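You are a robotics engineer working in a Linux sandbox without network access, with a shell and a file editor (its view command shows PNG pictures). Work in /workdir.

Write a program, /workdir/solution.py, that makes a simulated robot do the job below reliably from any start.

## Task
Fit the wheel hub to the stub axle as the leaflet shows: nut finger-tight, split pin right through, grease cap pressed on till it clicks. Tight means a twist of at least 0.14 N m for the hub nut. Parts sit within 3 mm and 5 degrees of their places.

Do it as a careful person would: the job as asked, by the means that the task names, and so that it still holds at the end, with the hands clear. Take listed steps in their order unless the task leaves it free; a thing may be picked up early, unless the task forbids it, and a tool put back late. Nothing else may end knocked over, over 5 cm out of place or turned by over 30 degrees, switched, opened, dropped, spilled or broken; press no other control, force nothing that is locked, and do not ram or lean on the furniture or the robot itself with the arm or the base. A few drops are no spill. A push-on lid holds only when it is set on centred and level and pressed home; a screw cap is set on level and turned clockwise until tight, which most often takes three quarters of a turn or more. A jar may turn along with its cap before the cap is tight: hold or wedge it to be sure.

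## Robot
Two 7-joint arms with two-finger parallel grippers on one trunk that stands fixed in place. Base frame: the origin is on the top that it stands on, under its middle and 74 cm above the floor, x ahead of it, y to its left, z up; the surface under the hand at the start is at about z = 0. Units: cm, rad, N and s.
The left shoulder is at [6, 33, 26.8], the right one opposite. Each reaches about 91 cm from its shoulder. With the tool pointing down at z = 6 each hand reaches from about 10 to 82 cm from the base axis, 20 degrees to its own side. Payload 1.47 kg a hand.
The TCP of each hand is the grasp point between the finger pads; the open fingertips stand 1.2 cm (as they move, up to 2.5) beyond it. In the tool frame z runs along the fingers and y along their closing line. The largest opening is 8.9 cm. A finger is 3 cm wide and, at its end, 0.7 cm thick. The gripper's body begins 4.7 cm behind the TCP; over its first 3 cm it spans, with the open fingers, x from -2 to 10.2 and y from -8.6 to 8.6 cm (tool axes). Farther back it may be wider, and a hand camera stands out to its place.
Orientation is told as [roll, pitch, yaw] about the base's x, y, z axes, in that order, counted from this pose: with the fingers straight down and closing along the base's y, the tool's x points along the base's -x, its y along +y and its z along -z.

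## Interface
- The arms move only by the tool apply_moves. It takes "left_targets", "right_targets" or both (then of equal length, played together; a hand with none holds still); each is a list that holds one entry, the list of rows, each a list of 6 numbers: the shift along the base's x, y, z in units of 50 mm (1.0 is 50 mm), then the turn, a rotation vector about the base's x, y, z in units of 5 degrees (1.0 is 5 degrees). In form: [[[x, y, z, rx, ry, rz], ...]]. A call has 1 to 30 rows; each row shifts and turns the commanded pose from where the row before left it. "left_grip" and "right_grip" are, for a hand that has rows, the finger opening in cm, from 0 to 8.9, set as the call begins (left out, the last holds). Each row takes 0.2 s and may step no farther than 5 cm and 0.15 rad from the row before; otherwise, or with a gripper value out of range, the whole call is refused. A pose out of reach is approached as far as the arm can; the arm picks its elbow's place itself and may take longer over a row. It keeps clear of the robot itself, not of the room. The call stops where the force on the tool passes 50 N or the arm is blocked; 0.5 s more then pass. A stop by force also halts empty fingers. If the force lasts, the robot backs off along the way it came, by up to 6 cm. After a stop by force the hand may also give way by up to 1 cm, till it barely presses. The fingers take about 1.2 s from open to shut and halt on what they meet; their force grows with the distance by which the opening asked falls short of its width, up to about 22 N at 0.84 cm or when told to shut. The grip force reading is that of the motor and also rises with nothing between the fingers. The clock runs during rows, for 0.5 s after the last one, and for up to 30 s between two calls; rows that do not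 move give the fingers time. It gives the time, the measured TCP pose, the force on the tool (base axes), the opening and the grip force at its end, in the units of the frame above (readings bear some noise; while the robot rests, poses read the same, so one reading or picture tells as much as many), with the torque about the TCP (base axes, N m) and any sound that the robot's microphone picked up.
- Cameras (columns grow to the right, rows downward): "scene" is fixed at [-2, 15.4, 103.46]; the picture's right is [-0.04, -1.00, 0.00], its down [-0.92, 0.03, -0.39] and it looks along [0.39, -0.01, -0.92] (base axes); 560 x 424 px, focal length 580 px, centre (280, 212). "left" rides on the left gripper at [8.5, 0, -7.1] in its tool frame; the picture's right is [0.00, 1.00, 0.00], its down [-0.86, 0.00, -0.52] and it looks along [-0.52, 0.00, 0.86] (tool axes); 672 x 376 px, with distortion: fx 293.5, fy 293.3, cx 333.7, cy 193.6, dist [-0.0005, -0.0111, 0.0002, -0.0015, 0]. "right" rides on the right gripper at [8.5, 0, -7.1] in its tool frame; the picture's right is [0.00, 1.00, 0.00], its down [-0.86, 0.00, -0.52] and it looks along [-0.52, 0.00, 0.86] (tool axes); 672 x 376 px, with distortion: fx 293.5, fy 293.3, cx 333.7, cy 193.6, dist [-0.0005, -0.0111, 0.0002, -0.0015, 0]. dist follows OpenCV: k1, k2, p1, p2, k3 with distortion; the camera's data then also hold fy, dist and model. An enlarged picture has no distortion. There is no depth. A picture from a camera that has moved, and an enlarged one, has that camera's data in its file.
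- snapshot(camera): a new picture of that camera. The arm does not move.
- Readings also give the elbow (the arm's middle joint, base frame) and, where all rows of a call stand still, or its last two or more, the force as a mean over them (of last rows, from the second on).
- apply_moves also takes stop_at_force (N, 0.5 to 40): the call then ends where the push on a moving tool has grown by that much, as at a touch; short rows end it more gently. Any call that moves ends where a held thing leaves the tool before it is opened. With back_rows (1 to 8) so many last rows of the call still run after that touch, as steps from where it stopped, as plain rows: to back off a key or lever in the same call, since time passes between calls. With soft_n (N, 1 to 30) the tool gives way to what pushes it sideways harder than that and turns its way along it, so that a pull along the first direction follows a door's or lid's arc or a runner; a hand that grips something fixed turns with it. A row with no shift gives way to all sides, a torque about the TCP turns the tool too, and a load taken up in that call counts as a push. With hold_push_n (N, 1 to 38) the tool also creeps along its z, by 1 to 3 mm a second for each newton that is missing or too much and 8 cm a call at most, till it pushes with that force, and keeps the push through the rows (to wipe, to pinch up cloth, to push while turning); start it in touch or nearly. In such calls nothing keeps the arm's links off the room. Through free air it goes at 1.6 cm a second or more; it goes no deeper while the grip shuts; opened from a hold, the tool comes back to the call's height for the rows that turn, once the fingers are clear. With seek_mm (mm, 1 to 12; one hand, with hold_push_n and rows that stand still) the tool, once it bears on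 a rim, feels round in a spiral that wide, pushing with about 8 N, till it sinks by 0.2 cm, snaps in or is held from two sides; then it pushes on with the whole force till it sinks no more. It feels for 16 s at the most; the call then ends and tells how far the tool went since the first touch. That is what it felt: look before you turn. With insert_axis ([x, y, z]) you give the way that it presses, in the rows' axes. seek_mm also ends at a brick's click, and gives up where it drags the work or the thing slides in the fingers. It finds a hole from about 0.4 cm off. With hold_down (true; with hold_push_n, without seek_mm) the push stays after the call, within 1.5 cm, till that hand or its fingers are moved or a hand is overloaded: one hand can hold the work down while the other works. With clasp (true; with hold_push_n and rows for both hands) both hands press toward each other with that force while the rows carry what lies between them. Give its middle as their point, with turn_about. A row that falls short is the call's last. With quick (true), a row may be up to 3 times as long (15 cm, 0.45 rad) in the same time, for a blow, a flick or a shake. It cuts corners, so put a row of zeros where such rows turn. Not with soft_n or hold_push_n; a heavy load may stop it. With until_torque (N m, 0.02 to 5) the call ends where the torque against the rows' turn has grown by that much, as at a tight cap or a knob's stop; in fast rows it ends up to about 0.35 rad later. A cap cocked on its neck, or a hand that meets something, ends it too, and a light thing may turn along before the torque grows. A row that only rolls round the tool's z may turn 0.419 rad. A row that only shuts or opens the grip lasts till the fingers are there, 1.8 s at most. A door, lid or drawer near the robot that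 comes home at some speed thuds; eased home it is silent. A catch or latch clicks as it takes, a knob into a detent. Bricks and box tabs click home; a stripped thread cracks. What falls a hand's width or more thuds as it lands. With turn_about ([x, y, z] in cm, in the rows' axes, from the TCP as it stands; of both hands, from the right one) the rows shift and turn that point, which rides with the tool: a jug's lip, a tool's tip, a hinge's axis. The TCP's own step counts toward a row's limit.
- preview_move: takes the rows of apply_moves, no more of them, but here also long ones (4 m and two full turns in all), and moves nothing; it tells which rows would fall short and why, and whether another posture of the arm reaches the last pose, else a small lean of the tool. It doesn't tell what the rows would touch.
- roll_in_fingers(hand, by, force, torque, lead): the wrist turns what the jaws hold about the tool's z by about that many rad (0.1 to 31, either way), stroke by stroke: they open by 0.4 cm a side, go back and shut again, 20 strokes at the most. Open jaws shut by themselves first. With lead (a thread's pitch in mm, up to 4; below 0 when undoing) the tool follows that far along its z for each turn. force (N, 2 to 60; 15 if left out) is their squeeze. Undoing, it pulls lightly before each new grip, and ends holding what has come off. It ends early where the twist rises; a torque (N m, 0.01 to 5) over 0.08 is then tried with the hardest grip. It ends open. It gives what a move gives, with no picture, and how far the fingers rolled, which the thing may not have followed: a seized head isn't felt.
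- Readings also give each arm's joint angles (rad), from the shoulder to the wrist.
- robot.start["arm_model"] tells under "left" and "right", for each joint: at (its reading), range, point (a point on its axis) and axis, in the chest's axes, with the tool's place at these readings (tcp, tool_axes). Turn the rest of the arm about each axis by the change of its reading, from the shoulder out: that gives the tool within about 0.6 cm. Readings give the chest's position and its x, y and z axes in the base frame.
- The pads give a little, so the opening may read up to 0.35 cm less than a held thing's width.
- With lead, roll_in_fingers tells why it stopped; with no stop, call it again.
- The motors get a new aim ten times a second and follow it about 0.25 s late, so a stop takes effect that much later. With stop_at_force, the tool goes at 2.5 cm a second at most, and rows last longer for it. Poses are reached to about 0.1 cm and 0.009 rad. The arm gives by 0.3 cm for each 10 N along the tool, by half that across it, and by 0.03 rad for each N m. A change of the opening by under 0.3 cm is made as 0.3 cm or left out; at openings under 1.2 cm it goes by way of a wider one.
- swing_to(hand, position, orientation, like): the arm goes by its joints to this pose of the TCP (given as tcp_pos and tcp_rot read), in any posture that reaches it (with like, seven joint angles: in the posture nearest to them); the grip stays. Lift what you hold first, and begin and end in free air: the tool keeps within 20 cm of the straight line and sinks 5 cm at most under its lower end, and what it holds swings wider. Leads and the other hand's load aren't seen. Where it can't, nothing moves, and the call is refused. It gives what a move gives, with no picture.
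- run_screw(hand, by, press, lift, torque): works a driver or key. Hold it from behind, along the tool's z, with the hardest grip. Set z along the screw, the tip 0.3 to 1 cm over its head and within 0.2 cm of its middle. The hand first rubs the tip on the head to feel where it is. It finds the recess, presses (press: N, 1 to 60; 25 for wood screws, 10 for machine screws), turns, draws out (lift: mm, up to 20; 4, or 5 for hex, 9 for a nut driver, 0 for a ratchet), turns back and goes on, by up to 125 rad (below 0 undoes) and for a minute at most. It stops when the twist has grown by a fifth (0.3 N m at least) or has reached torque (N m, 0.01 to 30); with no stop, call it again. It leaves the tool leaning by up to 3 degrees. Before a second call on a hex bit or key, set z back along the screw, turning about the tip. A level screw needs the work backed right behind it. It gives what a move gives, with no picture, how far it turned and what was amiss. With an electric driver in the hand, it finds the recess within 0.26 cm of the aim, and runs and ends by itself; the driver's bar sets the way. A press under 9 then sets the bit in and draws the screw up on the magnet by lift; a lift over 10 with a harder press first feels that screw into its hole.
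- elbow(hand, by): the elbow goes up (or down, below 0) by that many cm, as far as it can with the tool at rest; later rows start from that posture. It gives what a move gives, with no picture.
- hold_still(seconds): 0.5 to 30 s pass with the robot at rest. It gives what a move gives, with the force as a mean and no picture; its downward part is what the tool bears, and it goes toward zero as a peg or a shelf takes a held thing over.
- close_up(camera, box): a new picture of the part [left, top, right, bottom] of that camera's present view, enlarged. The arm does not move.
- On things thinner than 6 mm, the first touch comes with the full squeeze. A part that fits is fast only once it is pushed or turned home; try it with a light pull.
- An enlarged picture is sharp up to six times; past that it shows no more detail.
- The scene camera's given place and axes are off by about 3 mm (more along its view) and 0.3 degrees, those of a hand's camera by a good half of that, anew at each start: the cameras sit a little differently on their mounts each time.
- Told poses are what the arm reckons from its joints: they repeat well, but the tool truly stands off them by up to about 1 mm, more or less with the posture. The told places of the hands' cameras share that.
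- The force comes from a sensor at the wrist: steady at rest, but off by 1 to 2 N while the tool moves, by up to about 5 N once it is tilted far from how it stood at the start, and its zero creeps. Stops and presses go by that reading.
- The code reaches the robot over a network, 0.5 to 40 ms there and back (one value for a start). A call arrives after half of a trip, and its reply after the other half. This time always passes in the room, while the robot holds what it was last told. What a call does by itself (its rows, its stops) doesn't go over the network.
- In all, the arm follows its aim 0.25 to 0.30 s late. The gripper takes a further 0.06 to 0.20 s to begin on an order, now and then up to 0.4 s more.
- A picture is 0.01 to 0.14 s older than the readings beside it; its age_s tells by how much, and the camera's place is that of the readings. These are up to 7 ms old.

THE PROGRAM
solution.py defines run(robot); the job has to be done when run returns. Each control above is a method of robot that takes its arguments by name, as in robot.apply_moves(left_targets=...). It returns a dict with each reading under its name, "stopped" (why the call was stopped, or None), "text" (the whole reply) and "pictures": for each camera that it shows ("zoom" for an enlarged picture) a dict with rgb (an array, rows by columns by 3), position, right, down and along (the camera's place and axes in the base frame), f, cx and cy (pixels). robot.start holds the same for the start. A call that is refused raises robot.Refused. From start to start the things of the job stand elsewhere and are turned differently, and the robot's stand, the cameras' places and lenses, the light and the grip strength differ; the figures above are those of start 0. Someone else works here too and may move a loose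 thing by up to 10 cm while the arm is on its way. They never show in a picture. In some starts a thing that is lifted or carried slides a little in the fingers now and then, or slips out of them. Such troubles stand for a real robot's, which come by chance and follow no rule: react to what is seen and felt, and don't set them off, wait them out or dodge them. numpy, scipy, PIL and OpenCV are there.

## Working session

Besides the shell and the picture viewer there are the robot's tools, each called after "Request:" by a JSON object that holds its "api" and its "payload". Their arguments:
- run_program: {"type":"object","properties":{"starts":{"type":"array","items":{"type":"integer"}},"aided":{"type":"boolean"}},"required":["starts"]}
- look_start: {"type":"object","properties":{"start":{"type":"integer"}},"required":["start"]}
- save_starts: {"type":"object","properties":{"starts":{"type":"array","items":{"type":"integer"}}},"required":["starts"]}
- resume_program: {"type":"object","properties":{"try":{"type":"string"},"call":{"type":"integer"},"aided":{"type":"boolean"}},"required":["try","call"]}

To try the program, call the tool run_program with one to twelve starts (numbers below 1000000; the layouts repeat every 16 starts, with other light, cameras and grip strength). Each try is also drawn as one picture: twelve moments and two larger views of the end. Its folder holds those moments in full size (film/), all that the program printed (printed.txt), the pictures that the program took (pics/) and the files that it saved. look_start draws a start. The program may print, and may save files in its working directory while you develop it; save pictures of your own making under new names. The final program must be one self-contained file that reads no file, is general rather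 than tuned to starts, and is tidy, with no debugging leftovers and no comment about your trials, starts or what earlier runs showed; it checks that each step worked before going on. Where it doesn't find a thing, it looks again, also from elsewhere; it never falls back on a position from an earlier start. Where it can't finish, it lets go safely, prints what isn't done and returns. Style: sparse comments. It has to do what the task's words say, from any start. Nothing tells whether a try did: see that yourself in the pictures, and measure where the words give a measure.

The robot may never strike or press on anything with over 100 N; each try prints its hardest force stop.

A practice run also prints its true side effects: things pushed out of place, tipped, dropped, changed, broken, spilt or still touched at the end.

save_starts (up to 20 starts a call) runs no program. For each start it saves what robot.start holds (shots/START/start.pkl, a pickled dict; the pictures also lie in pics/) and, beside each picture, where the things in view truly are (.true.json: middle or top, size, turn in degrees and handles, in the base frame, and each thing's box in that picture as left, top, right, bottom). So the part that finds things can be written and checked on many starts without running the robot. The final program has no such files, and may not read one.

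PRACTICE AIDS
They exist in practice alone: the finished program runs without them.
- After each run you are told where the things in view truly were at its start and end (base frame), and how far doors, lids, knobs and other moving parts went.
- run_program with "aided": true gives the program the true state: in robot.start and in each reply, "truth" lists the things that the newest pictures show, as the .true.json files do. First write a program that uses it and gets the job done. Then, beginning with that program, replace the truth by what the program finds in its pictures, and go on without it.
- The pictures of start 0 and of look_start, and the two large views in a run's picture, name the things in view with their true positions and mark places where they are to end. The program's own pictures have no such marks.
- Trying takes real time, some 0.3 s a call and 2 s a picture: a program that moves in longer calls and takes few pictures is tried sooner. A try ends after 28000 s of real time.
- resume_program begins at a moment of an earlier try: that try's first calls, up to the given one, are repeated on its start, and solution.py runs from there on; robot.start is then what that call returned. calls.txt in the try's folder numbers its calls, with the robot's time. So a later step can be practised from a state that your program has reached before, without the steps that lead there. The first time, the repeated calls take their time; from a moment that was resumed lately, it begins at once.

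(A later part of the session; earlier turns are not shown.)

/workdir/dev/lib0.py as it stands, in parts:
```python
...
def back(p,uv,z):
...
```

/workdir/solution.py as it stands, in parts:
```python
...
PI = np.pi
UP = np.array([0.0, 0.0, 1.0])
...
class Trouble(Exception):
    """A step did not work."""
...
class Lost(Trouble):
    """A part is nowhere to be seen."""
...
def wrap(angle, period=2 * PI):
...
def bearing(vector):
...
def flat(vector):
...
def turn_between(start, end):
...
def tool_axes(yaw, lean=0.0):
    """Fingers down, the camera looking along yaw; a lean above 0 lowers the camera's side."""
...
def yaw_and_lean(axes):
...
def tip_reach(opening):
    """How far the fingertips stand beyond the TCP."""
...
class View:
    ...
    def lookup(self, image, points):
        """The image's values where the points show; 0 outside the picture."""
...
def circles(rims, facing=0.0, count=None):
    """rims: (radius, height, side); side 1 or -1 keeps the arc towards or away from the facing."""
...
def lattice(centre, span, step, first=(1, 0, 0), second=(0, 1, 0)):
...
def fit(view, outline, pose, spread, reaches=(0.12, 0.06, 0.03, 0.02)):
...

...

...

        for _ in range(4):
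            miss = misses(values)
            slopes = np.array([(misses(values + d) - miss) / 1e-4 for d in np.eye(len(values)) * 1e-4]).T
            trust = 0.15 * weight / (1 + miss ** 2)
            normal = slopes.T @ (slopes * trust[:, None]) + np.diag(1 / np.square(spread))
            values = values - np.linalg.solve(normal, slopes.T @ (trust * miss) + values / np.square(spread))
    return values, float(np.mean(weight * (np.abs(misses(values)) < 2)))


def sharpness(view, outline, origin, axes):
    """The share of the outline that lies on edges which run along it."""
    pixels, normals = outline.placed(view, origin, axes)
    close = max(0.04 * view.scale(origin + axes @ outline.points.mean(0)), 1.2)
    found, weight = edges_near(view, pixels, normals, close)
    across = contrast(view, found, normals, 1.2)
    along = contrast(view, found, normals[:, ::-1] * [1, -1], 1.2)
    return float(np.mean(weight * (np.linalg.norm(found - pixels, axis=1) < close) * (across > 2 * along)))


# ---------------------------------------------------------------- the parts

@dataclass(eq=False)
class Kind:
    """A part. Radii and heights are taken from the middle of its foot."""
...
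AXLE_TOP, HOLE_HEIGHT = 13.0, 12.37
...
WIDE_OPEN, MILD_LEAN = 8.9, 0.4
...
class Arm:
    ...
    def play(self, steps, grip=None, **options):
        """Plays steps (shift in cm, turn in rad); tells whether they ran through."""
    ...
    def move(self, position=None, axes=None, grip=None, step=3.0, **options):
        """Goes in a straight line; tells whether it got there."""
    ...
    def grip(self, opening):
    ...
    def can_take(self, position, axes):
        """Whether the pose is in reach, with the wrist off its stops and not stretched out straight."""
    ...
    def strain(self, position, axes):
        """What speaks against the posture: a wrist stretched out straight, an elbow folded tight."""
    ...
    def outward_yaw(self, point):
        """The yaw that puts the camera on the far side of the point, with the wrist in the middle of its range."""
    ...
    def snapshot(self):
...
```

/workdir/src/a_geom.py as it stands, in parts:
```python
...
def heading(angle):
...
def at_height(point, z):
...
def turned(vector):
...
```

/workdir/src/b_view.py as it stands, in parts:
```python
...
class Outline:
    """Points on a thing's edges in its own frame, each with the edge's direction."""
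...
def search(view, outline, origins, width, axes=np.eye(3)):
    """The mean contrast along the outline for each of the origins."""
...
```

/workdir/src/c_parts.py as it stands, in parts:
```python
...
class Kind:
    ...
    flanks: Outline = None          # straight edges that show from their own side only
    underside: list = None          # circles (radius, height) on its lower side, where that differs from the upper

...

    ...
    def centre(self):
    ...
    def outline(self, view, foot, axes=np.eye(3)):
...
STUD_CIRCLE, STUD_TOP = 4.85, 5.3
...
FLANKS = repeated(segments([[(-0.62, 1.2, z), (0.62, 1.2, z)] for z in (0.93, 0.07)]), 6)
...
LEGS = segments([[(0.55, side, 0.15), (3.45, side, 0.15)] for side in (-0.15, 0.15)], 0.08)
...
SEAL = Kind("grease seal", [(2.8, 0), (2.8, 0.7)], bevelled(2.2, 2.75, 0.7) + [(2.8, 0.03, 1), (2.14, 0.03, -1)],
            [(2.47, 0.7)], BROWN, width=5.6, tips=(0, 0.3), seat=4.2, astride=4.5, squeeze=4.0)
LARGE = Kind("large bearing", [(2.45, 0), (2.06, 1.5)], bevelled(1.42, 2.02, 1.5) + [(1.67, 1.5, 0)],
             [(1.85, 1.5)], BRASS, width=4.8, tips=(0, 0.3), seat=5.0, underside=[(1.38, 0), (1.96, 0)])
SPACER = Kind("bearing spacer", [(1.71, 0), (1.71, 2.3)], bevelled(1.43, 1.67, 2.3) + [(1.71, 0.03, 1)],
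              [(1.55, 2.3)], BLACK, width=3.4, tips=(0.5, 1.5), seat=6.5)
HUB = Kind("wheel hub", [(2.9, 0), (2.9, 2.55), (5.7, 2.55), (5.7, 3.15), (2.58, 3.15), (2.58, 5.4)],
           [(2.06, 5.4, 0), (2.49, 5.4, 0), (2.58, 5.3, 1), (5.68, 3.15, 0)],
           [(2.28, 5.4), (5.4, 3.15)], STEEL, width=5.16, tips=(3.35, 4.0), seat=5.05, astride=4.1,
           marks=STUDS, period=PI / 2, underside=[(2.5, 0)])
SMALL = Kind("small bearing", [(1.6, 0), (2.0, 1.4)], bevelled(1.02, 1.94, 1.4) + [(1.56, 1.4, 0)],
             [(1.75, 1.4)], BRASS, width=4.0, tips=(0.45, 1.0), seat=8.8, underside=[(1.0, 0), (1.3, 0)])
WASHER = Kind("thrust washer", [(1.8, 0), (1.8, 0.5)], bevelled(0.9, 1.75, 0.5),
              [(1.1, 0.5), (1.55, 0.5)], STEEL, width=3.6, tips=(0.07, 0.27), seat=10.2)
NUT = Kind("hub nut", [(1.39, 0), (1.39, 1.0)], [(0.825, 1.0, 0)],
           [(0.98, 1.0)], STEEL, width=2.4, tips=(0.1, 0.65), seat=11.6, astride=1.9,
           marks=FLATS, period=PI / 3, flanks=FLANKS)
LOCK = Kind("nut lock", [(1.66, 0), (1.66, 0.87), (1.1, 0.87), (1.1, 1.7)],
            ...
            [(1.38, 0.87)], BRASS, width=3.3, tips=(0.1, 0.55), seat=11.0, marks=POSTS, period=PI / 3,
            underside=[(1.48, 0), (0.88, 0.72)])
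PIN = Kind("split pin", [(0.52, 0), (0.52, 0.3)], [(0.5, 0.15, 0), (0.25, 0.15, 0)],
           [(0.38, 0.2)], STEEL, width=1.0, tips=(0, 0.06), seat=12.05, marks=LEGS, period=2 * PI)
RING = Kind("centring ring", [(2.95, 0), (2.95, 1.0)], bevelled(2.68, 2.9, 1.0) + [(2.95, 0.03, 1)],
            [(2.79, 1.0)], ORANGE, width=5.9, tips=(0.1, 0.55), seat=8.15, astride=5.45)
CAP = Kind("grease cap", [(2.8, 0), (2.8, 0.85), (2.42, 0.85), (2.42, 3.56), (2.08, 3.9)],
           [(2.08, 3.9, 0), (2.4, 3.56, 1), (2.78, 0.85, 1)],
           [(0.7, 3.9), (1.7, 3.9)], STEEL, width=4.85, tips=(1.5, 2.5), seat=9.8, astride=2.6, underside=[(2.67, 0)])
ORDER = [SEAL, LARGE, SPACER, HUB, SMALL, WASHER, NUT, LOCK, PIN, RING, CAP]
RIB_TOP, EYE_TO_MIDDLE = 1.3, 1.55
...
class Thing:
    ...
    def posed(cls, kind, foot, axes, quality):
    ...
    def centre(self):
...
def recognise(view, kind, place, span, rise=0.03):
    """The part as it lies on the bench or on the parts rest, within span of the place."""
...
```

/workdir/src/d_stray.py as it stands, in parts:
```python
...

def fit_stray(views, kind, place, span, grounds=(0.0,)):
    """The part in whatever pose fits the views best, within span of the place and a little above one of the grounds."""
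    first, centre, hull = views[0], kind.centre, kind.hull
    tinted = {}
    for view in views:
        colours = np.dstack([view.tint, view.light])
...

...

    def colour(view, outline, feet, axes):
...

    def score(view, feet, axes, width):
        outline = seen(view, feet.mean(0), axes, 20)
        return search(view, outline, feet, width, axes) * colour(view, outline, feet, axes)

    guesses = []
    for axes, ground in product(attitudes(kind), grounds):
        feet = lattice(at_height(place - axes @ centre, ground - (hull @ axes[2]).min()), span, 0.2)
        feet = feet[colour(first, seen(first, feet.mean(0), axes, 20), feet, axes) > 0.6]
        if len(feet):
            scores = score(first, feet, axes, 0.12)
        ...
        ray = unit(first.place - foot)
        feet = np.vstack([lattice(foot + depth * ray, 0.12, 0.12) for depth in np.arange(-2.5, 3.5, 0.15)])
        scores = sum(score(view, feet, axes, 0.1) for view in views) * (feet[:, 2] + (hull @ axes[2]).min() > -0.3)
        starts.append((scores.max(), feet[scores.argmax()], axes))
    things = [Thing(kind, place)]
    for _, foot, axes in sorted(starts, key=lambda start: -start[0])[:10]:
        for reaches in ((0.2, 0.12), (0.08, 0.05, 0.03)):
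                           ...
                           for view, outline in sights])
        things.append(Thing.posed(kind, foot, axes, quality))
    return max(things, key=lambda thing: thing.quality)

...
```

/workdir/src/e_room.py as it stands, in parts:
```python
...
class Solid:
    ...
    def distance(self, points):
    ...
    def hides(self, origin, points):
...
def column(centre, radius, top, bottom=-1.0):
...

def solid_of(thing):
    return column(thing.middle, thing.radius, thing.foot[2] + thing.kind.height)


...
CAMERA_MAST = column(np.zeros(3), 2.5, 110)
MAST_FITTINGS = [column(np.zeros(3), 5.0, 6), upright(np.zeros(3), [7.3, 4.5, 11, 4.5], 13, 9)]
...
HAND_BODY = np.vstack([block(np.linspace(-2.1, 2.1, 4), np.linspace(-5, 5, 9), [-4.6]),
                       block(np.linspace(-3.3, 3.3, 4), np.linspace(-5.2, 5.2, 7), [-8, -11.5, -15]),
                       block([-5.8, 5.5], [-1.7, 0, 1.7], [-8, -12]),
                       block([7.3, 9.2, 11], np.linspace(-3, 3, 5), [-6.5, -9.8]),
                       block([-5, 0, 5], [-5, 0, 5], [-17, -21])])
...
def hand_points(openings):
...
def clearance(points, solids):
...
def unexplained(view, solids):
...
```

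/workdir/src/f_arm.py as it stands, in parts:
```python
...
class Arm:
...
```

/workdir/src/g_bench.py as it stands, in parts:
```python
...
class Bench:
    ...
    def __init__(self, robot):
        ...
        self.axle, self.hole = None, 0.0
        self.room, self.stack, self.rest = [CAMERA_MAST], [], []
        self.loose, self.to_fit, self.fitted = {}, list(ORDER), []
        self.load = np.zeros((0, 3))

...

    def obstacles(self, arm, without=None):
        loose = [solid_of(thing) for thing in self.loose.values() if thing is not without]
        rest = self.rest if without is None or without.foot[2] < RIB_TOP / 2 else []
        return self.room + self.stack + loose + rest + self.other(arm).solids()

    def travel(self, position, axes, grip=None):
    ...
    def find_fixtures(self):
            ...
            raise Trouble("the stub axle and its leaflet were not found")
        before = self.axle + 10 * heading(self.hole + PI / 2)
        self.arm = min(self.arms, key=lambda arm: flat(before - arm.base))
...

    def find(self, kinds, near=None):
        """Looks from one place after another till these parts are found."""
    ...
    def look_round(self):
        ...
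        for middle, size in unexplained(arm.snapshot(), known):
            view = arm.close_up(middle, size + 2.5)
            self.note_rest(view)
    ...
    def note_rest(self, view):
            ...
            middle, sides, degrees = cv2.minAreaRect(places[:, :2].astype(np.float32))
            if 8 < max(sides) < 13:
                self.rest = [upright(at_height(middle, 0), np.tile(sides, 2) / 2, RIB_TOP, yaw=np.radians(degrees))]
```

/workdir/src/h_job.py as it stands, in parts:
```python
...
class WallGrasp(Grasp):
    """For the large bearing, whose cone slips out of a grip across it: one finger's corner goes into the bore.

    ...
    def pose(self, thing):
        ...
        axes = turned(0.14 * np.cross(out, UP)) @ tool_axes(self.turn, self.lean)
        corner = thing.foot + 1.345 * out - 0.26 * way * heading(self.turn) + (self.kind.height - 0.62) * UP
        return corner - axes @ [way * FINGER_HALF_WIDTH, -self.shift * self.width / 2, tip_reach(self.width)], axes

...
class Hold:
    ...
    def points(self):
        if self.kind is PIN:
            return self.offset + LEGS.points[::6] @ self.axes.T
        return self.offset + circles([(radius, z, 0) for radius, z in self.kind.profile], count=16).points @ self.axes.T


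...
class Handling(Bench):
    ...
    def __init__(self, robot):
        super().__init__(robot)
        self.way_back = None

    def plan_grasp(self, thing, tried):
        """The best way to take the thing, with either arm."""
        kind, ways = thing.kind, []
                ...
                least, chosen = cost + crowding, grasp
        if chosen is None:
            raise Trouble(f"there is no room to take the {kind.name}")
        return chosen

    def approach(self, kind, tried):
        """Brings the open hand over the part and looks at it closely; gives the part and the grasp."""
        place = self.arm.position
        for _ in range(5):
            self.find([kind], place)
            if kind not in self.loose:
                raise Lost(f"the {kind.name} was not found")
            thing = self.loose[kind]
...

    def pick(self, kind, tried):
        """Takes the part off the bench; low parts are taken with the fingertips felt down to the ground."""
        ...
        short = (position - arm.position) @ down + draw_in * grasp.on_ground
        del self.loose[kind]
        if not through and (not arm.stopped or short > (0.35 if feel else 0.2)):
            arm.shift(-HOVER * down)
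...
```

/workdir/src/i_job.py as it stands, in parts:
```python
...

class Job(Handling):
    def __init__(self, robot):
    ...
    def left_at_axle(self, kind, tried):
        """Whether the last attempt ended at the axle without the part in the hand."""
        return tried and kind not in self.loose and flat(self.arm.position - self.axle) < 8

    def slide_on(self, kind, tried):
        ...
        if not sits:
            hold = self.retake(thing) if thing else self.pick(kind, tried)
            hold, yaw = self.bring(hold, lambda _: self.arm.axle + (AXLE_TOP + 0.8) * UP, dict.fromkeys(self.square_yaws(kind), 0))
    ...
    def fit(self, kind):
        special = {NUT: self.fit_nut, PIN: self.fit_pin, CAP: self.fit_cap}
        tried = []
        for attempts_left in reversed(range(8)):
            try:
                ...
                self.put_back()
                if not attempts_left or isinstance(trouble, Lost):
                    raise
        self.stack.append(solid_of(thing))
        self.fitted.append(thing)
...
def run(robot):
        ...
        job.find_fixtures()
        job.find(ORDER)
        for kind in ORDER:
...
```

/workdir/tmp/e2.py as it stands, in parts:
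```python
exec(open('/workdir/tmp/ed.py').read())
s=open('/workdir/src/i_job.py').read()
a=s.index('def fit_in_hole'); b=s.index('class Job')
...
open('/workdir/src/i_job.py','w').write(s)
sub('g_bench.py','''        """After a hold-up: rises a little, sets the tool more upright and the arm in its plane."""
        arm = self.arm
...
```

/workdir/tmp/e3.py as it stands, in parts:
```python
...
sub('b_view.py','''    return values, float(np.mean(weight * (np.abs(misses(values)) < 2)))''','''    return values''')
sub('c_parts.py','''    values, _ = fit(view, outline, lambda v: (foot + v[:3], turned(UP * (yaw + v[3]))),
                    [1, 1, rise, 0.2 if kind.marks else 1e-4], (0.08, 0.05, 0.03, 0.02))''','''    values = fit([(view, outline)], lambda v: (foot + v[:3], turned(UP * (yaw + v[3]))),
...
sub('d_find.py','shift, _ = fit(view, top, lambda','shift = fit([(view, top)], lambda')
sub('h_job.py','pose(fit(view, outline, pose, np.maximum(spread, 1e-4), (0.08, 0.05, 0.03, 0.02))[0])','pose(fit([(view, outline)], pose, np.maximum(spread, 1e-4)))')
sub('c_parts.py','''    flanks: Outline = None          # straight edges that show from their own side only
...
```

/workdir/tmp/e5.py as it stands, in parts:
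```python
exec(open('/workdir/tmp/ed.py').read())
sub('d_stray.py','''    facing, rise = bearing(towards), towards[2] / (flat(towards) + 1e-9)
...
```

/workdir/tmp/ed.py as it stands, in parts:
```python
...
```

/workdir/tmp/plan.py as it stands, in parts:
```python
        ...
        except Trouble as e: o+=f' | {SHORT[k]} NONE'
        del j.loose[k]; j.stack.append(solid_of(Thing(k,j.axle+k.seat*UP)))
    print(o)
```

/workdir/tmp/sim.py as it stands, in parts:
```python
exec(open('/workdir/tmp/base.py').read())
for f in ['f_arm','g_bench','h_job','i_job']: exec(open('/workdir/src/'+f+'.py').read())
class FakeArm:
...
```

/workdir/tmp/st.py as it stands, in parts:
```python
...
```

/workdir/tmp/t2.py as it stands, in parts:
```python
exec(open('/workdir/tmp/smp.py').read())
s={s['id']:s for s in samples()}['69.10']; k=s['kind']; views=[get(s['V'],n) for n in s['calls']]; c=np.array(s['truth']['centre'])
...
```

View /workdir/tmp/m.png

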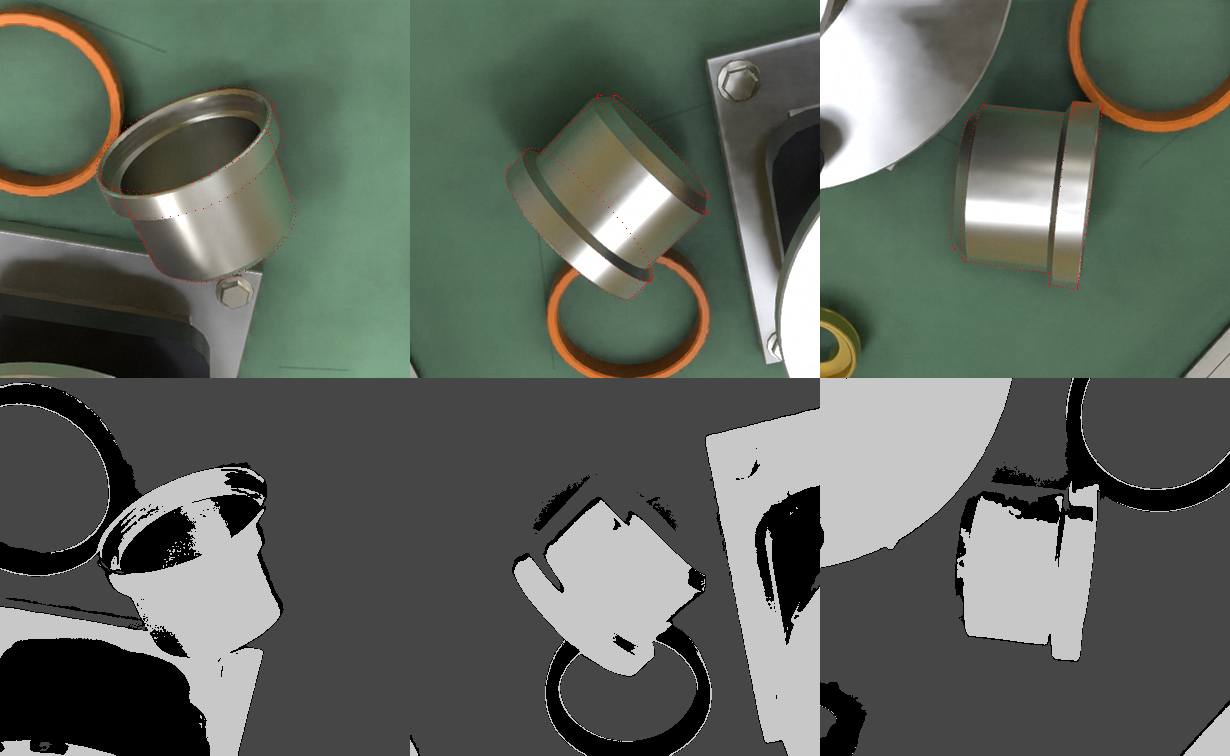

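```bash
cd /workdir && cat > tmp/t3.py <<'E'
exec(open('/workdir/tmp/smp.py').read())
src=open('/workdir/src/d_stray.py').read().replace("    things = [Thing(kind, place)]\n","    things = [Thing(kind, place)]; G[:]=[guesses,starts,things]\n"); G=[]; exec(src)
s={s['id']:s for s in samples()}['69.10']; k=s['kind']; views=[get(s['V'],n) for n in s['calls']]; c=np.array(s['truth']['centre'])
up=turned(np.radians(97)*heading(4.45))[:,2]
fit_stray(views,k,at_height(c,0)+[0.7,-0.6,0],3)
for g in G[:2]:
    g=sorted(g,key=lambda x:-x[0]); print([(i,round(float(x[0]),2),np.round(x[1]+x[2]@k.centre-c,1).tolist(),int(np.degrees(np.arccos(x[2][:,2]@up)))) for i,x in enumerate(g) if x[2][:,2]@up>0.96 or i<3])
E
python3 tmp/t3.py
```

```text
[(0, 0.54, [0.5, 1.0, 0.3], 79), (1, 0.53, [0.3, 1.0, 0.2], 68), (2, 0.53, [-0.1, 0.8, 0.2], 56), (96, 0.45, [0.3, 0.2, 0.1], 6), (106, 0.44, [-0.3, 0.2, 0.2], 7), (118, 0.44, [0.1, 0.8, 0.1], 12), (122, 0.44, [0.1, 0.6, 0.2], 12), (197, 0.41, [0.3, 0.6, 0.1], 15)]
[(0, 1.09, [0.8, 1.1, 0.7], 119), (1, 1.09, [0.7, 0.8, -0.0], 105), (2, 1.06, [1.3, 0.5, 0.8], 101)]
```

```bash
cd /workdir && cat > tmp/e6.py <<'E'
exec(open('/workdir/tmp/ed.py').read())
sub('d_stray.py','''        return search(view, outline, feet, width, axes) * colour(view, outline, feet, axes)
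''','''        crosswise = Outline(outline.points, np.cross(outline.tangents, (view.place - feet.mean(0)) @ axes))
        edges = search(view, outline, feet, width, axes) - 0.6 * search(view, crosswise, feet, width, axes)
        return edges * colour(view, outline, feet, axes)
''')
sub('d_stray.py','[:80]','[:150]')
sub('d_stray.py','[:10]','[:12]')
E
python3 tmp/e6.py; python3 tmp/t3.py;  OMP_NUM_THREADS=1 python3 tmp/t1.py hard
```

```text
[(0, 0.31, [3.7, 2.4, 0.2], 47), (1, 0.31, [-0.1, 0.8, 0.2], 56), (2, 0.3, [3.7, 2.4, 0.3], 32), (13, 0.28, [0.3, 0.0, 0.1], 6), (31, 0.26, [-0.3, 0.2, 0.2], 7), (106, 0.23, [-0.1, 0.4, 0.1], 12), (159, 0.21, [0.1, 0.6, 0.2], 12), (203, 0.2, [0.3, 0.4, 0.1], 15)]
[(0, 0.72, [0.2, -0.1, -0.1], 6), (1, 0.65, [-0.2, 0.1, 0.1], 7), (2, 0.59, [1.3, 0.3, 0.9], 105), (71, 0.49, [-0.1, 0.4, 0.2], 12)]
67.4 cap n3 q0.58 d[0. 0. 0.] t179/180 13s
67.12 spacer n3 q0.78 d[0.1 0.  0. ] t33/34 7s
67.13 seal n3 q0.80 d[-0. -0.  0.] t14/14 8s
68.0 pin n3 q0.46 d[-0.1  0.1  0. ] t16/16 6s
68.1 large n3 q0.53 d[-0.1 -0.  -0. ] t178/180 10s
68.8 cap n3 q0.59 d[-0.   0.   0.1] t180/180 12s
69.0 pin n3 q0.42 d[ 0.1  0.  -0. ] t18/90 6s BAD
69.2 small n3 q0.41 d[ 0.1 -0.   0.1] t177/180 9s
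69.4 nut n3 q0.37 d[-2.5 -1.3 -0.1] t73/90 10s BAD
69.7 washer n3 q0.70 d[ 0.  -0.1 -0.1] t28/29 6s
69.8 lock n3 q0.54 d[-0.   0.  -0.1] t179/180 7s
69.10 cap n3 q0.29 d[ 0.1  0.  -0. ] t99/97 10s
69.11 ring n3 q0.33 d[ 0.  -0.  -0.1] t90/90 4s
70.6 cap n3 q0.63 d[0.  0.  0.1] t179/180 15s
70.10 lock n3 q0.54 d[ 0.1  0.  -0.1] t179/180 8s
70.12 ring n3 q0.71 d[-0. -0. -0.] t41/41 13s
70.14 small n3 q0.45 d[-0.   0.   0.2] t171/180 9s BAD
71.0 pin n3 q0.53 d[-0.2 -0.1 -0.2] t21/17 9s
71.1 washer n3 q0.73 d[-0.1 -0.  -0.1] t1/2 11s
71.3 lock n1 q0.56 d[-0.2 -0.1  0.2] t29/158 12s BAD
71.6 cap n3 q0.53 d[-0.1 -0.1 -0.1] t180/180 17s
71.7 small n3 q0.53 d[-0.1 -0.1  0. ] t173/180 8s
72.1 large n2 q0.53 d[ 0.  -0.1 -0.1] t104/103 28s
72.3 seal n3 q0.75 d[-0.1  0.  -0. ] t22/22 6s
72.7 cap n3 q0.62 d[-0.  0. -0.] t180/180 41s
73.1 washer n3 q0.71 d[-0.1  0.  -0.2] t6/6 9s
73.5 ring n3 q0.68 d[-0.1  0.  -0.1] t53/53 11s
73.6 cap n3 q0.52 d[-0.1  0.  -0.2] t169/169 32s
73.7 small n3 q0.73 d[-0.1 -0.  -0.1] t28/28 30s
73.8 lock n3 q0.44 d[-0.1  0.  -0.2] t45/44 15s
74.0 pin n3 q0.50 d[ 0.1 -0.  -0. ] t16/0 8s BAD
74.2 small n2 q0.55 d[0.  0.  0.2] t174/180 12s
74.4 ring n3 q0.64 d[ 0.1 -0.1 -0. ] t45/46 10s
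74.5 cap n3 q0.64 d[ 0.1 -0.1 -0. ] t180/180 13s
easy q []
```

```bash
cd /workdir && cat > src/h_stray.py <<'E'


# ---------------------------------------------------------------- parts that have got away

RIB_PAIR, RIB_PAIR_WIDTH = 3.25, 2.9


@dataclass
class Snatch:
    """A pose of the tool that takes a part which lies askew, with the closing line level."""
    position: np.ndarray
    axes: np.ndarray
    width: float
    opening: float

    def resembles(self, other):
        return np.linalg.norm(self.position - other.position) < 1.2 and np.linalg.norm(turn_between(self.axes, other.axes)) < 0.4


def snatches(thing):
    """The ways to take the thing as it lies, each with what speaks against it."""
    kind = thing.kind
    waist = thing.foot + thing.axes @ at_height(kind.centre, kind.waist)
    if kind in (LARGE, SMALL) and flat(thing.up) < 0.25 and waist[2] < thing.centre[2]:
        for way in product(np.arange(0, 2 * PI, PI / 12), (-0.65, 0.65), (1, -1)):
            yield 0, Snatch(*WallGrasp(kind, None, *way).pose(thing), WallGrasp.width, WallGrasp.opening)
        return
    width = 2 * np.interp(kind.waist, *np.transpose(kind.profile)[::-1])
    length = thing.axes[:, 0 if kind is PIN else 2]
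    shifts = (0, 1.0, -1.0, 2.0, -2.0)[:5 if kind is PIN else 3]
    for turn, lean, shift, depth in product(np.arange(0, 2 * PI, PI / 12), (0, 0.3, -0.3, 0.6, -0.6), shifts, (0.7, 0.4, 0.15)):
        axes, askew = tool_axes(bearing(length) + turn, lean), abs(np.sin(turn)) * flat(length)
        if askew < 0.27:
            position = waist + axes @ [shift, 0, depth - tip_reach(width)]
            yield 8 * askew + 0.7 * abs(shift) + 0.4 / depth + abs(lean), Snatch(position, axes, width, width + 1.3)


def ways_down(thing, snatch):
    """The tool's axes in which the snatched thing can be set down, best first: upright, or else on its side."""
    kind, (yaw, lean) = thing.kind, yaw_and_lean(snatch.axes)
    hand = np.vstack([hand_points([snatch.width]), HAND_BODY * [1.15, 1, 1]])
    load = (thing.foot + kind.hull @ thing.axes.T - snatch.position) @ snatch.axes
    ways = []
    for end in np.arange(-1.2, 0.8, 0.1):
        turn = turned(heading(yaw + PI / 2) * (lean - end))
        axes, upright = turn @ snatch.axes, (turn @ thing.up)[2]
        tilt = np.arccos(np.clip(upright if kind.underside else abs(upright), -1, 1))
        fall = (load @ axes[2]).min() - (hand @ axes[2]).min()
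        if fall < 0.5:
            ways.append(((2 * tilt if tilt < 0.8 else 3 + 6 * abs(tilt - kind.on_side)) + 3 * max(fall, 0) + 0.5 * abs(end), axes))
    return sorted(ways, key=lambda way: way[0])


def crowding(gap):
    return np.interp(gap, [-1.5, -0.3, 0, 0.4, 1.5], [25, 7, 3, 0.8, 0], left=np.inf)


class Rescue(Handling):
    """Finding a part again, and standing it upright on the bench."""

    def take(self, kind, tried):
        if kind not in self.loose:
            self.recover(kind)
        return self.pick(kind, tried)

    def recover(self, kind):
        near, tried = self.arm.position, []
        for _ in range(8):
            thing, view = self.track_down(kind, near)
            standing, near = recognise(view, kind, thing.centre - thing.axes @ kind.centre * (kind is PIN), 0.6), thing.centre
            level = abs(thing.axes[2, 0]) < 0.14 if kind is PIN else thing.up[2] > 0.985
            if level and standing.quality > 0.38 and np.linalg.norm(standing.centre - thing.centre) < 0.5:
                if self.plan_grasp(standing, []):
                    self.loose[kind] = standing
                    return
            try:
                on_rest = clearance(thing.foot + kind.hull @ thing.axes.T, self.rest) < 0
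                if on_rest and (kind is PIN or tried[1:]):
                    self.tip_rest(thing)
                else:
                    near = self.turn_up(thing, tried)
            except Trouble:
                near = self.arm.position
                self.put_back()
        raise Trouble(f"the {kind.name} could not be stood upright")

    def suspects(self, near):
        """Places where a stray may lie, each with its span and the heights of what would bear it."""
        seen = []
        for count, _ in enumerate(self.tour(near)):
            for place, size in sorted(self.odd_patches([]), key=lambda patch: flat(patch[0] - near)):
                if all(flat(place - other) + size > span + 1 for other, span in seen):
                    seen.append((place, size))
                    yield place, size + 0.5, (0.3,)
            if count == 1:
                for place in sorted((self.axle + 4.5 * heading(self.hole + k * PI / 2) + 6 * UP for k in range(4)),
                                    key=lambda place: flat(place - near)):
                    yield place, 4.5, (1.5, 5.0, 8.7)

    def track_down(self, kind, near):
        """The part in its pose, and a view of it."""
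        solids, doubtful = self.stack + self.loose_solids(), []
        for place, span, grounds in self.suspects(near):
            views = self.views_of(place, span + kind.radius)
            thing = fit_stray(views, kind, place, span, grounds, solids) if views[1:] else Thing(kind, place)
            if thing.quality > 0.4 and flat(thing.centre - self.axle) > 1:
                return thing, views[0]
            if thing.quality > 0.25 and flat(thing.centre - self.axle) > 1:
                doubtful.append((thing, views[0]))
        if not doubtful:
            raise Lost(f"the {kind.name} was not found")
        return max(doubtful, key=lambda sight: sight[0].quality)

    def views_of(self, place, half):
        """Close pictures of the place from up to three sides."""
        arm, solids, points = self.arm, self.obstacles(self.arm), hand_points([WIDE_OPEN])
        poses = []
        for roll, height in product(np.linspace(-2.6, 2.6, 14), (19, 25, 32)):
            yaw = arm.outward_yaw(place) - roll
            position, axes = at_height(place - 0.15 * (height - place[2]) * heading(yaw), height), tool_axes(yaw)
            camera = position + axes @ arm.mount[0]
            if arm.can_take(position, axes) and arm.clearance(position, axes, points, solids) > 1:
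                hidden = any(solid.hides(camera, place[None] + 2.5 * UP)[0] for solid in self.room + self.stack)
                poses.append((0.04 * height + 2 * hidden, yaw, position, axes))
        chosen, views = [], []
        for _ in range(min(3, len(poses))):
            chosen.append(min(poses, key=lambda pose: pose[0] + sum(np.cos(pose[1] - other[1]) for other in chosen)))
        for _, _, position, axes in chosen:
            with suppress(HeldUp):
                self.travel(position, axes, WIDE_OPEN)
                views.append(arm.close_up(place, half))
        return views

    def plan_snatch(self, thing, tried):
        ways, solids = [], {arm: self.obstacles(arm) for arm in self.arms}
        for cost, snatch in snatches(thing):
            if (snatch.position[2] + hand_points([snatch.width]) @ snatch.axes[2]).min() > -0.12:
                cost += 4 * sum(snatch.resembles(other) for other in tried)
                ways += [(cost + down, snatch) for down, _ in ways_down(thing, snatch)[:1]]
        least, chosen = np.inf, None
        for arm in (self.arm, self.other(self.arm)):
            for cost, snatch in sorted(ways, key=lambda way: way[0]):
                cost += 8 * (arm is not self.arm)
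                places = snatch.position - np.outer([0, 1.5, 4, HOVER], snatch.axes[:, 2])
                if cost < least and all(arm.can_take(place, snatch.axes) for place in places[::3]):
                    points = hand_points([snatch.opening, snatch.width])
                    cost += arm.strain(snatch.position, snatch.axes)
                    cost += crowding(min(arm.clearance(place, snatch.axes, points, solids[arm]) for place in places))
                    if cost < least:
                        least, chosen = cost, (arm, snatch)
        if chosen is None:
            raise Trouble(f"there is no room to take the {thing.kind.name}")
        return chosen

    def free_place(self, arm, near, axes, centre):
        """The tool's pose, tilted like the axes, that suits best for setting down a load with that centre."""
        solids, points = self.obstacles(arm) + MAST_FITTINGS, hand_points([6.0])
        spots = [(0.03 * flat(spot - near) + 0.8 * max(0, 9 - clearance(spot[None], solids)), spot) for spot in self.bare_spots]
        least, chosen = 8, None
        for cost, spot in sorted(spots, key=lambda entry: entry[0]):
            for spin in np.arange(0, 2 * PI, PI / 6) * (cost < least):
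                spun = turned(UP * spin) @ axes
                position, yaw = at_height(spot - spun @ centre, 3.5), yaw_and_lean(spun)[0]
                again = tool_axes(yaw, 0.6)
                poses = [(position, spun), (position + HOVER * UP, spun), (position - HOVER * spun[:, 2], spun),
                         (spot + 2 * UP - 2 * again[:, 2], again)]
                if cost < least and all(arm.can_take(*pose) for pose in poses):
                    total = cost + max(arm.strain(*pose) + crowding(arm.clearance(*pose, points, solids) - 1) for pose in poses)
                    if total < least:
                        least, chosen = total, (position, spun)
        return chosen

    def seize(self, snatch, squeeze):
        """Feels down to the pose, shuts the fingers there and lifts."""
        arm, down = self.arm, snatch.axes[:, 2]
        draw_in = tip_reach(snatch.width) - tip_reach(snatch.opening) + 0.1
        self.travel(snatch.position - HOVER * down, snatch.axes, snatch.opening)
        arm.move(snatch.position + draw_in * down, step=0.2, stop_at_force=3)
        if (snatch.position - arm.position) @ down > 0.5:
            arm.move(snatch.position - HOVER * down)
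            raise Trouble("the fingers did not get round the part")
        arm.shift(-draw_in * down)
        arm.grip(squeeze)
        self.way_back = arm.aim, arm.aim_axes, snatch.opening

    def set_down(self, position, opening):
        arm = self.arm
        arm.move(position - 0.4 * UP, step=0.2, stop_at_force=2.5)
        arm.play([np.zeros(6)] * 3, opening)
        self.way_back, self.load = None, np.zeros((0, 3))
        arm.shift(-HOVER * arm.aim_axes[:, 2], step=1.0)

    def turn_up(self, thing, tried):
        """Carries the thing to a free place and sets it down as nearly upright as the wrist allows; gives the place."""
        arm, snatch = self.plan_snatch(thing, tried)
        tried.append(snatch)
        load = (thing.foot + thing.kind.hull @ thing.axes.T - snatch.position) @ snatch.axes
        places = (self.free_place(arm, thing.centre, axes, load.mean(0)) for _, axes in ways_down(thing, snatch))
        position, axes = next(filter(None, places), (snatch.position, snatch.axes))
        position[2] = -(np.vstack([load, hand_points([snatch.width])]) @ axes[2]).min()
        self.use(arm)
        self.seize(snatch, thing.kind.squeeze)
        self.load = load
        if not arm.shift(-HOVER * snatch.axes[:, 2], step=1.0, stop_at_force=10):
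            raise Trouble(f"the {thing.kind.name} could not be lifted")
        self.travel(position + HOVER * UP, axes)
        self.set_down(position, snatch.opening)
        return position + axes @ load.mean(0)

    def tip_rest(self, thing):
        """Takes the parts rest by two of its ribs, lets the thing slide off on to the bench, and sets the rest back."""
        arm, points = self.arm, hand_points([RIB_PAIR_WIDTH + 1.6])
        solids = self.room + self.stack + self.loose_solids(under=RIB_TOP / 2)
        middle, along = self.rest_pose
        side = -np.sign((thing.centre - middle) @ along)

        def poses(middle, yaw, lean):
            position = middle + side * RIB_PAIR * along + (0.85 + tip_reach(RIB_PAIR_WIDTH)) * UP
            slide, tipped = -np.sign(lean) * heading(yaw), tool_axes(yaw, lean)
            edge = at_height(position + 2.2 * slide, 0)
            above = edge + 0.3 * UP + tipped @ tool_axes(yaw).T @ (position - edge)
            return [(position, tool_axes(yaw)), (position + 2 * UP + 8 * slide, tool_axes(yaw)), (above + 8 * slide, tipped),
                    (above, tipped), (position + 2 * UP, tool_axes(yaw))]

        def cost(way):
            ahead = middle - np.sign(way[1]) * np.outer([5, 8, 11], heading(way[0]))
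            room = clearance(np.vstack([ahead + k * along for k in (-4, 0, 4)]), solids)
            return max(50 * (not arm.can_take(*pose)) + arm.strain(*pose) + crowding(arm.clearance(*pose, points, solids))
                       for pose in poses(middle, *way)) + 3 * max(0, 3 - room) - abs(way[1])

        way = min(product(bearing(along) + np.array([PI, -PI]) / 2, (-0.9, -0.7, 0.65)), key=cost)
        position, axes = poses(middle, *way)[0]
        self.travel(position + 12 * UP, axes, WIDE_OPEN)
        self.note_rest(arm.close_up(middle, 5.5))
        (position, axes), *tipping = poses(self.rest_pose[0], *way)
        self.seize(Snatch(position, axes, RIB_PAIR_WIDTH, RIB_PAIR_WIDTH + 1.6), 0)
        arm.shift(2 * UP, step=0.5)
        for pose in tipping:
            arm.move(*pose, step=0.7)
        self.set_down(position + 0.3 * UP, RIB_PAIR_WIDTH + 1.6)
E
cat > tmp/e7.py <<'E'
exec(open('/workdir/tmp/ed.py').read())
sub('c_parts.py','''    underside: list = None ''','''    waist: float = 0.0              # height at which it is taken when it lies askew
    on_side: float = PI / 2         # its tilt when it lies on its side
    underside: list = None ''')
sub('c_parts.py','astride=4.5, squeeze=4.0)','astride=4.5, squeeze=4.0, waist=0.35)')
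sub('c_parts.py','seat=5.0, underside','seat=5.0,\n             waist=0.1, on_side=1.82, underside')
sub('c_parts.py','tips=(0.5, 1.5), seat=6.5)','tips=(0.5, 1.5), seat=6.5, waist=1.15)')
sub('c_parts.py','period=PI / 2, underside','period=PI / 2, waist=4.4, underside')
sub('c_parts.py','seat=8.8, underside','seat=8.8,\n             waist=1.3, on_side=1.3, underside')
sub('c_parts.py','seat=10.2)','seat=10.2, waist=0.25)')
sub('c_parts.py','flanks=FLANKS)','flanks=FLANKS, waist=0.5)')
sub('c_parts.py','            underside=[(1.48','            waist=0.45, underside=[(1.48')
sub('c_parts.py','period=2 * PI)','period=2 * PI, waist=0.15)')
sub('c_parts.py','astride=5.45)','astride=5.45, waist=0.5)')
sub('c_parts.py','astride=2.6, underside','astride=2.6,\n           waist=0.45, on_side=1.71, underside')
sub('d_stray.py','def fit_stray(views, kind, place, span, grounds=(0.0,)):','def fit_stray(views, kind, place, span, grounds, solids):')
sub('d_stray.py','''    guesses = []
''','''    def free(feet, axes):
        clear = feet[:, 2] + (hull @ axes[2]).min() > -0.4
        for solid in solids:
            clear &= solid.distance(feet + axes @ centre) > -0.35
        return feet[clear]

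    guesses = []
''')
sub('d_stray.py','''        feet = feet[colour(first, seen(first, feet.mean(0), axes, 20), feet, axes) > 0.6]
''','''        feet = free(feet[colour(first, seen(first, feet.mean(0), axes, 20), feet, axes) > 0.6], axes)
''')
sub('d_stray.py','''        feet = np.vstack([lattice(foot + depth * ray, 0.12, 0.12) for depth in np.arange(-2.5, 3.5, 0.15)])
        scores = sum(score(view, feet, axes, 0.1) for view in views) * (feet[:, 2] + (hull @ axes[2]).min() > -0.3)
''','''        feet = free(np.vstack([lattice(foot + 0.15 * step * ray, 0.12, 0.12) for step in range(-16, 17)]), axes)
        scores = sum(score(view, feet, axes, 0.1) for view in views)
''')
sub('d_stray.py','''        things.append(Thing.posed(kind, foot, axes, quality))
''','''        if clearance(foot + hull @ axes.T, solids) > -0.75:
            things.append(Thing.posed(kind, foot, axes, quality))
''')
sub('d_stray.py','''    tinted = {}
''','''    solids, tinted = [solid for solid in solids if solid.distance(at_height(place, 5)[None])[0] < span + 8], {}
''')
sub('e_room.py','''def solid_of(thing):
    return column(thing.middle, thing.radius, thing.foot[2] + thing.kind.height)
''','''def solids_of(thing):
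    foot, top = thing.foot, thing.foot[2] + thing.kind.height
    if thing.kind is not HUB:
        return [column(thing.middle, thing.radius, top)]
    studs = [column(foot + STUD_CIRCLE * heading(thing.yaw + k * PI / 4), 0.75, top, foot[2] + 3) for k in (1, 3, 5, 7)]
    return [column(foot, 2.7, top), column(foot, HUB.radius, foot[2] + 3.15, foot[2] + 2.5), *studs]
''')
sub('g_bench.py','''        self.room, self.stack, self.rest = [CAMERA_MAST], [], []
''','''        self.room, self.stack, self.rest = [CAMERA_MAST], [], []
        self.rest_pose, self.bare_spots = None, []
''')
sub('g_bench.py','''    def obstacles(self, arm, without=None):
        loose = [solid_of(thing) for thing in self.loose.values() if thing is not without]
        rest = self.rest if without is None or without.foot[2] < RIB_TOP / 2 else []
        return self.room + self.stack + loose + rest + self.other(arm).solids()
''','''    def loose_solids(self, without=None, under=np.inf):
        things = [thing for thing in self.loose.values() if thing is not without and thing.foot[2] < under]
        return [solid for thing in things for solid in solids_of(thing)]

    def obstacles(self, arm, without=None):
        rest = self.rest if without is None or without.foot[2] < RIB_TOP / 2 else []
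        return self.room + self.stack + self.loose_solids(without) + rest + self.other(arm).solids()
''')
sub('g_bench.py','''        before = self.axle + 10''','''        spots = lattice(np.array([42.0, 0, 0]), (32, 72), 4.0)
        around = spots[:, None] + circles([(4, 0, 0)], count=8).points
        self.bare_spots = spots[np.any([view.lookup(view.bare, around).mean(1) > 0.7 for view in views], axis=0)]
        before = self.axle + 10''')
s=open('/workdir/src/g_bench.py').read()
a=s.index('    def find(self'); b=s.index('            view = arm.close_up(middle, size + 2.5)')
s=s[:a]+'''    def tour(self, near):
        """Takes a hand to one viewpoint after another."""
        points = hand_points([WIDE_OPEN])
        for arm, position, axes in self.viewpoints(near):
            if arm.can_take(position, axes) and arm.clearance(position, axes, points, self.obstacles(arm)) > 1:
                try:
                    self.use(arm)
                    self.travel(position, axes, WIDE_OPEN)
                except Trouble:
                    continue
                yield

    def find_parts(self):
        for _ in self.tour(None):
            self.look_round()
            if len(self.loose) == len(ORDER):
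                break

    def odd_patches(self, also_known):
        known = self.room[:-1] + MAST_FITTINGS + self.stack + self.loose_solids() + also_known
        return unexplained(self.arm.snapshot(), known + [column(arm.base, 7.0, 30) for arm in self.arms])

    def look_round(self):
        """Takes a close look at everything in view that is not known yet."""
        for middle, size in self.odd_patches(self.rest if WASHER in self.loose and PIN in self.loose else []):
'''+s[b:]
s=s.replace('view = arm.close_up(middle, size + 2.5)','view = self.arm.close_up(middle, size + 2.5)')
s=s.replace('''                self.rest = [upright(at_height(middle, 0), np.tile(sides, 2) / 2, RIB_TOP, yaw=np.radians(degrees))]''','''                middle, yaw = at_height(middle, 0), np.radians(degrees) + PI / 2 * (sides[1] > sides[0])
                self.rest, self.rest_pose = [upright(middle, [4.9, 2.3] * 2, RIB_TOP, yaw=yaw)], (middle, heading(yaw))''').replace('8 < max(sides) < 13','9 < max(sides) < 12')
open('/workdir/src/g_bench.py','w').write(s)
sub('h_job.py','''        corner = thing.foot + 1.345 * out - 0.26 * way * heading(self.turn) + (self.kind.height - 0.62) * UP
''','''        bore = 1.345 if self.kind is LARGE else 0.9
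        corner = thing.centre + bore * out - 0.26 * way * heading(self.turn) + (self.kind.height / 2 - 0.62) * UP
''')
sub('h_job.py','"""For the large bearing, whose cone slips','"""For a bearing with its small end up, whose cone slips')
sub('h_job.py','''        if self.kind is PIN:
            return self.offset + LEGS.points[::6] @ self.axes.T
        return self.offset + circles([(radius, z, 0) for radius, z in self.kind.profile], count=16).points @ self.axes.T
''','''        return self.offset + self.kind.hull @ self.axes.T
''')
sub('h_job.py','''        if chosen is None:
            raise Trouble(f"there is no room to take the {kind.name}")
        return chosen
''','''        return chosen
''')
sub('h_job.py','"""The best way to take the thing, with either arm."""','"""The best way to take the thing with either arm, if there is room for one."""')
s=open('/workdir/src/h_job.py').read()
a=s.index('        place = self.arm.position\n        for _ in range(5):'); b=s.index('    def pick(self')
s=s[:a]+'''        for _ in range(4):
            thing = self.loose[kind]
            grasp = self.plan_grasp(thing, tried)
            if grasp is None:
                break
            tried.append(grasp)
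            self.use(grasp.arm)
            position, axes = grasp.pose(thing)
            self.travel(position - HOVER * axes[:, 2], axes, grasp.opening)
            view = self.arm.close_up(thing.middle + kind.height * 0.6 * UP, max(thing.radius, 2) + 1.3)
            seen = recognise(view, kind, thing.foot, 1.4, 0.02 if kind is PIN else 0.15)
            if seen.quality < 0.35:
                break
            if kind.marks:
                seen.yaw = thing.yaw + wrap(seen.yaw - thing.yaw, kind.period)
            self.loose[kind] = seen
            if flat(seen.foot - thing.foot) < 0.6 and abs(seen.yaw - thing.yaw) < 0.2:
                return seen, grasp
            tried.pop()
        self.last_seen = self.loose.pop(kind).middle
        raise Trouble(f"the {kind.name} cannot be taken where it was seen")

'''+s[b:]
s=s.replace("        self.way_back = None\n\n    def plan","        self.way_back, self.last_seen = None, None\n\n    def plan")
s=s.replace("        del self.loose[kind]\n        if not through and","        self.last_seen = None\n        del self.loose[kind]\n        if not through and")
open('/workdir/src/h_job.py','w').write(s)
sub('h_stray.py','near, tried = self.arm.position, []','near, tried = self.arm.position if self.last_seen is None else self.last_seen, []')
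s=open('/workdir/src/i_job.py').read()
s=s.replace('class Job(Handling)','class Job(Rescue)').replace('self.pick(','self.take(').replace('self.stack.append(solid_of(thing))','self.stack += solids_of(thing)').replace('job.find(ORDER)','job.find_parts()')
s=s.replace('''                if not attempts_left or isinstance(trouble, Lost):
                    raise
''','''                lost += isinstance(trouble, Lost)
                if not attempts_left or lost > 1:
                    raise
                if isinstance(trouble, Lost):
                    self.look_at_axle(AXLE_TOP, 5)
''').replace("        tried = []\n        for attempts_left in reversed(range(8))","        tried, lost = [], 0\n        for attempts_left in reversed(range(10))")
s=s.replace('flat(self.arm.position - self.axle) < 8','flat(self.arm.position - self.axle) < 12')
open('/workdir/src/i_job.py','w').write(s)
E
python3 tmp/e7.py; sed -i "s/'g_bench','h_job','i_job'/'g_bench','h_job','h_stray','i_job'/" tmp/sim.py; sed -i 's/j.stack.append(solid_of(Thing(k,j.axle+k.seat\*UP)))/j.stack+=solids_of(Thing(k,j.axle+k.seat*UP,j.hole))/' tmp/plan.py; ./mk.sh; python3 -c "import solution"; python3 -m pyflakes solution.py
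```

```text
python3.13: No module named pyflakes
```

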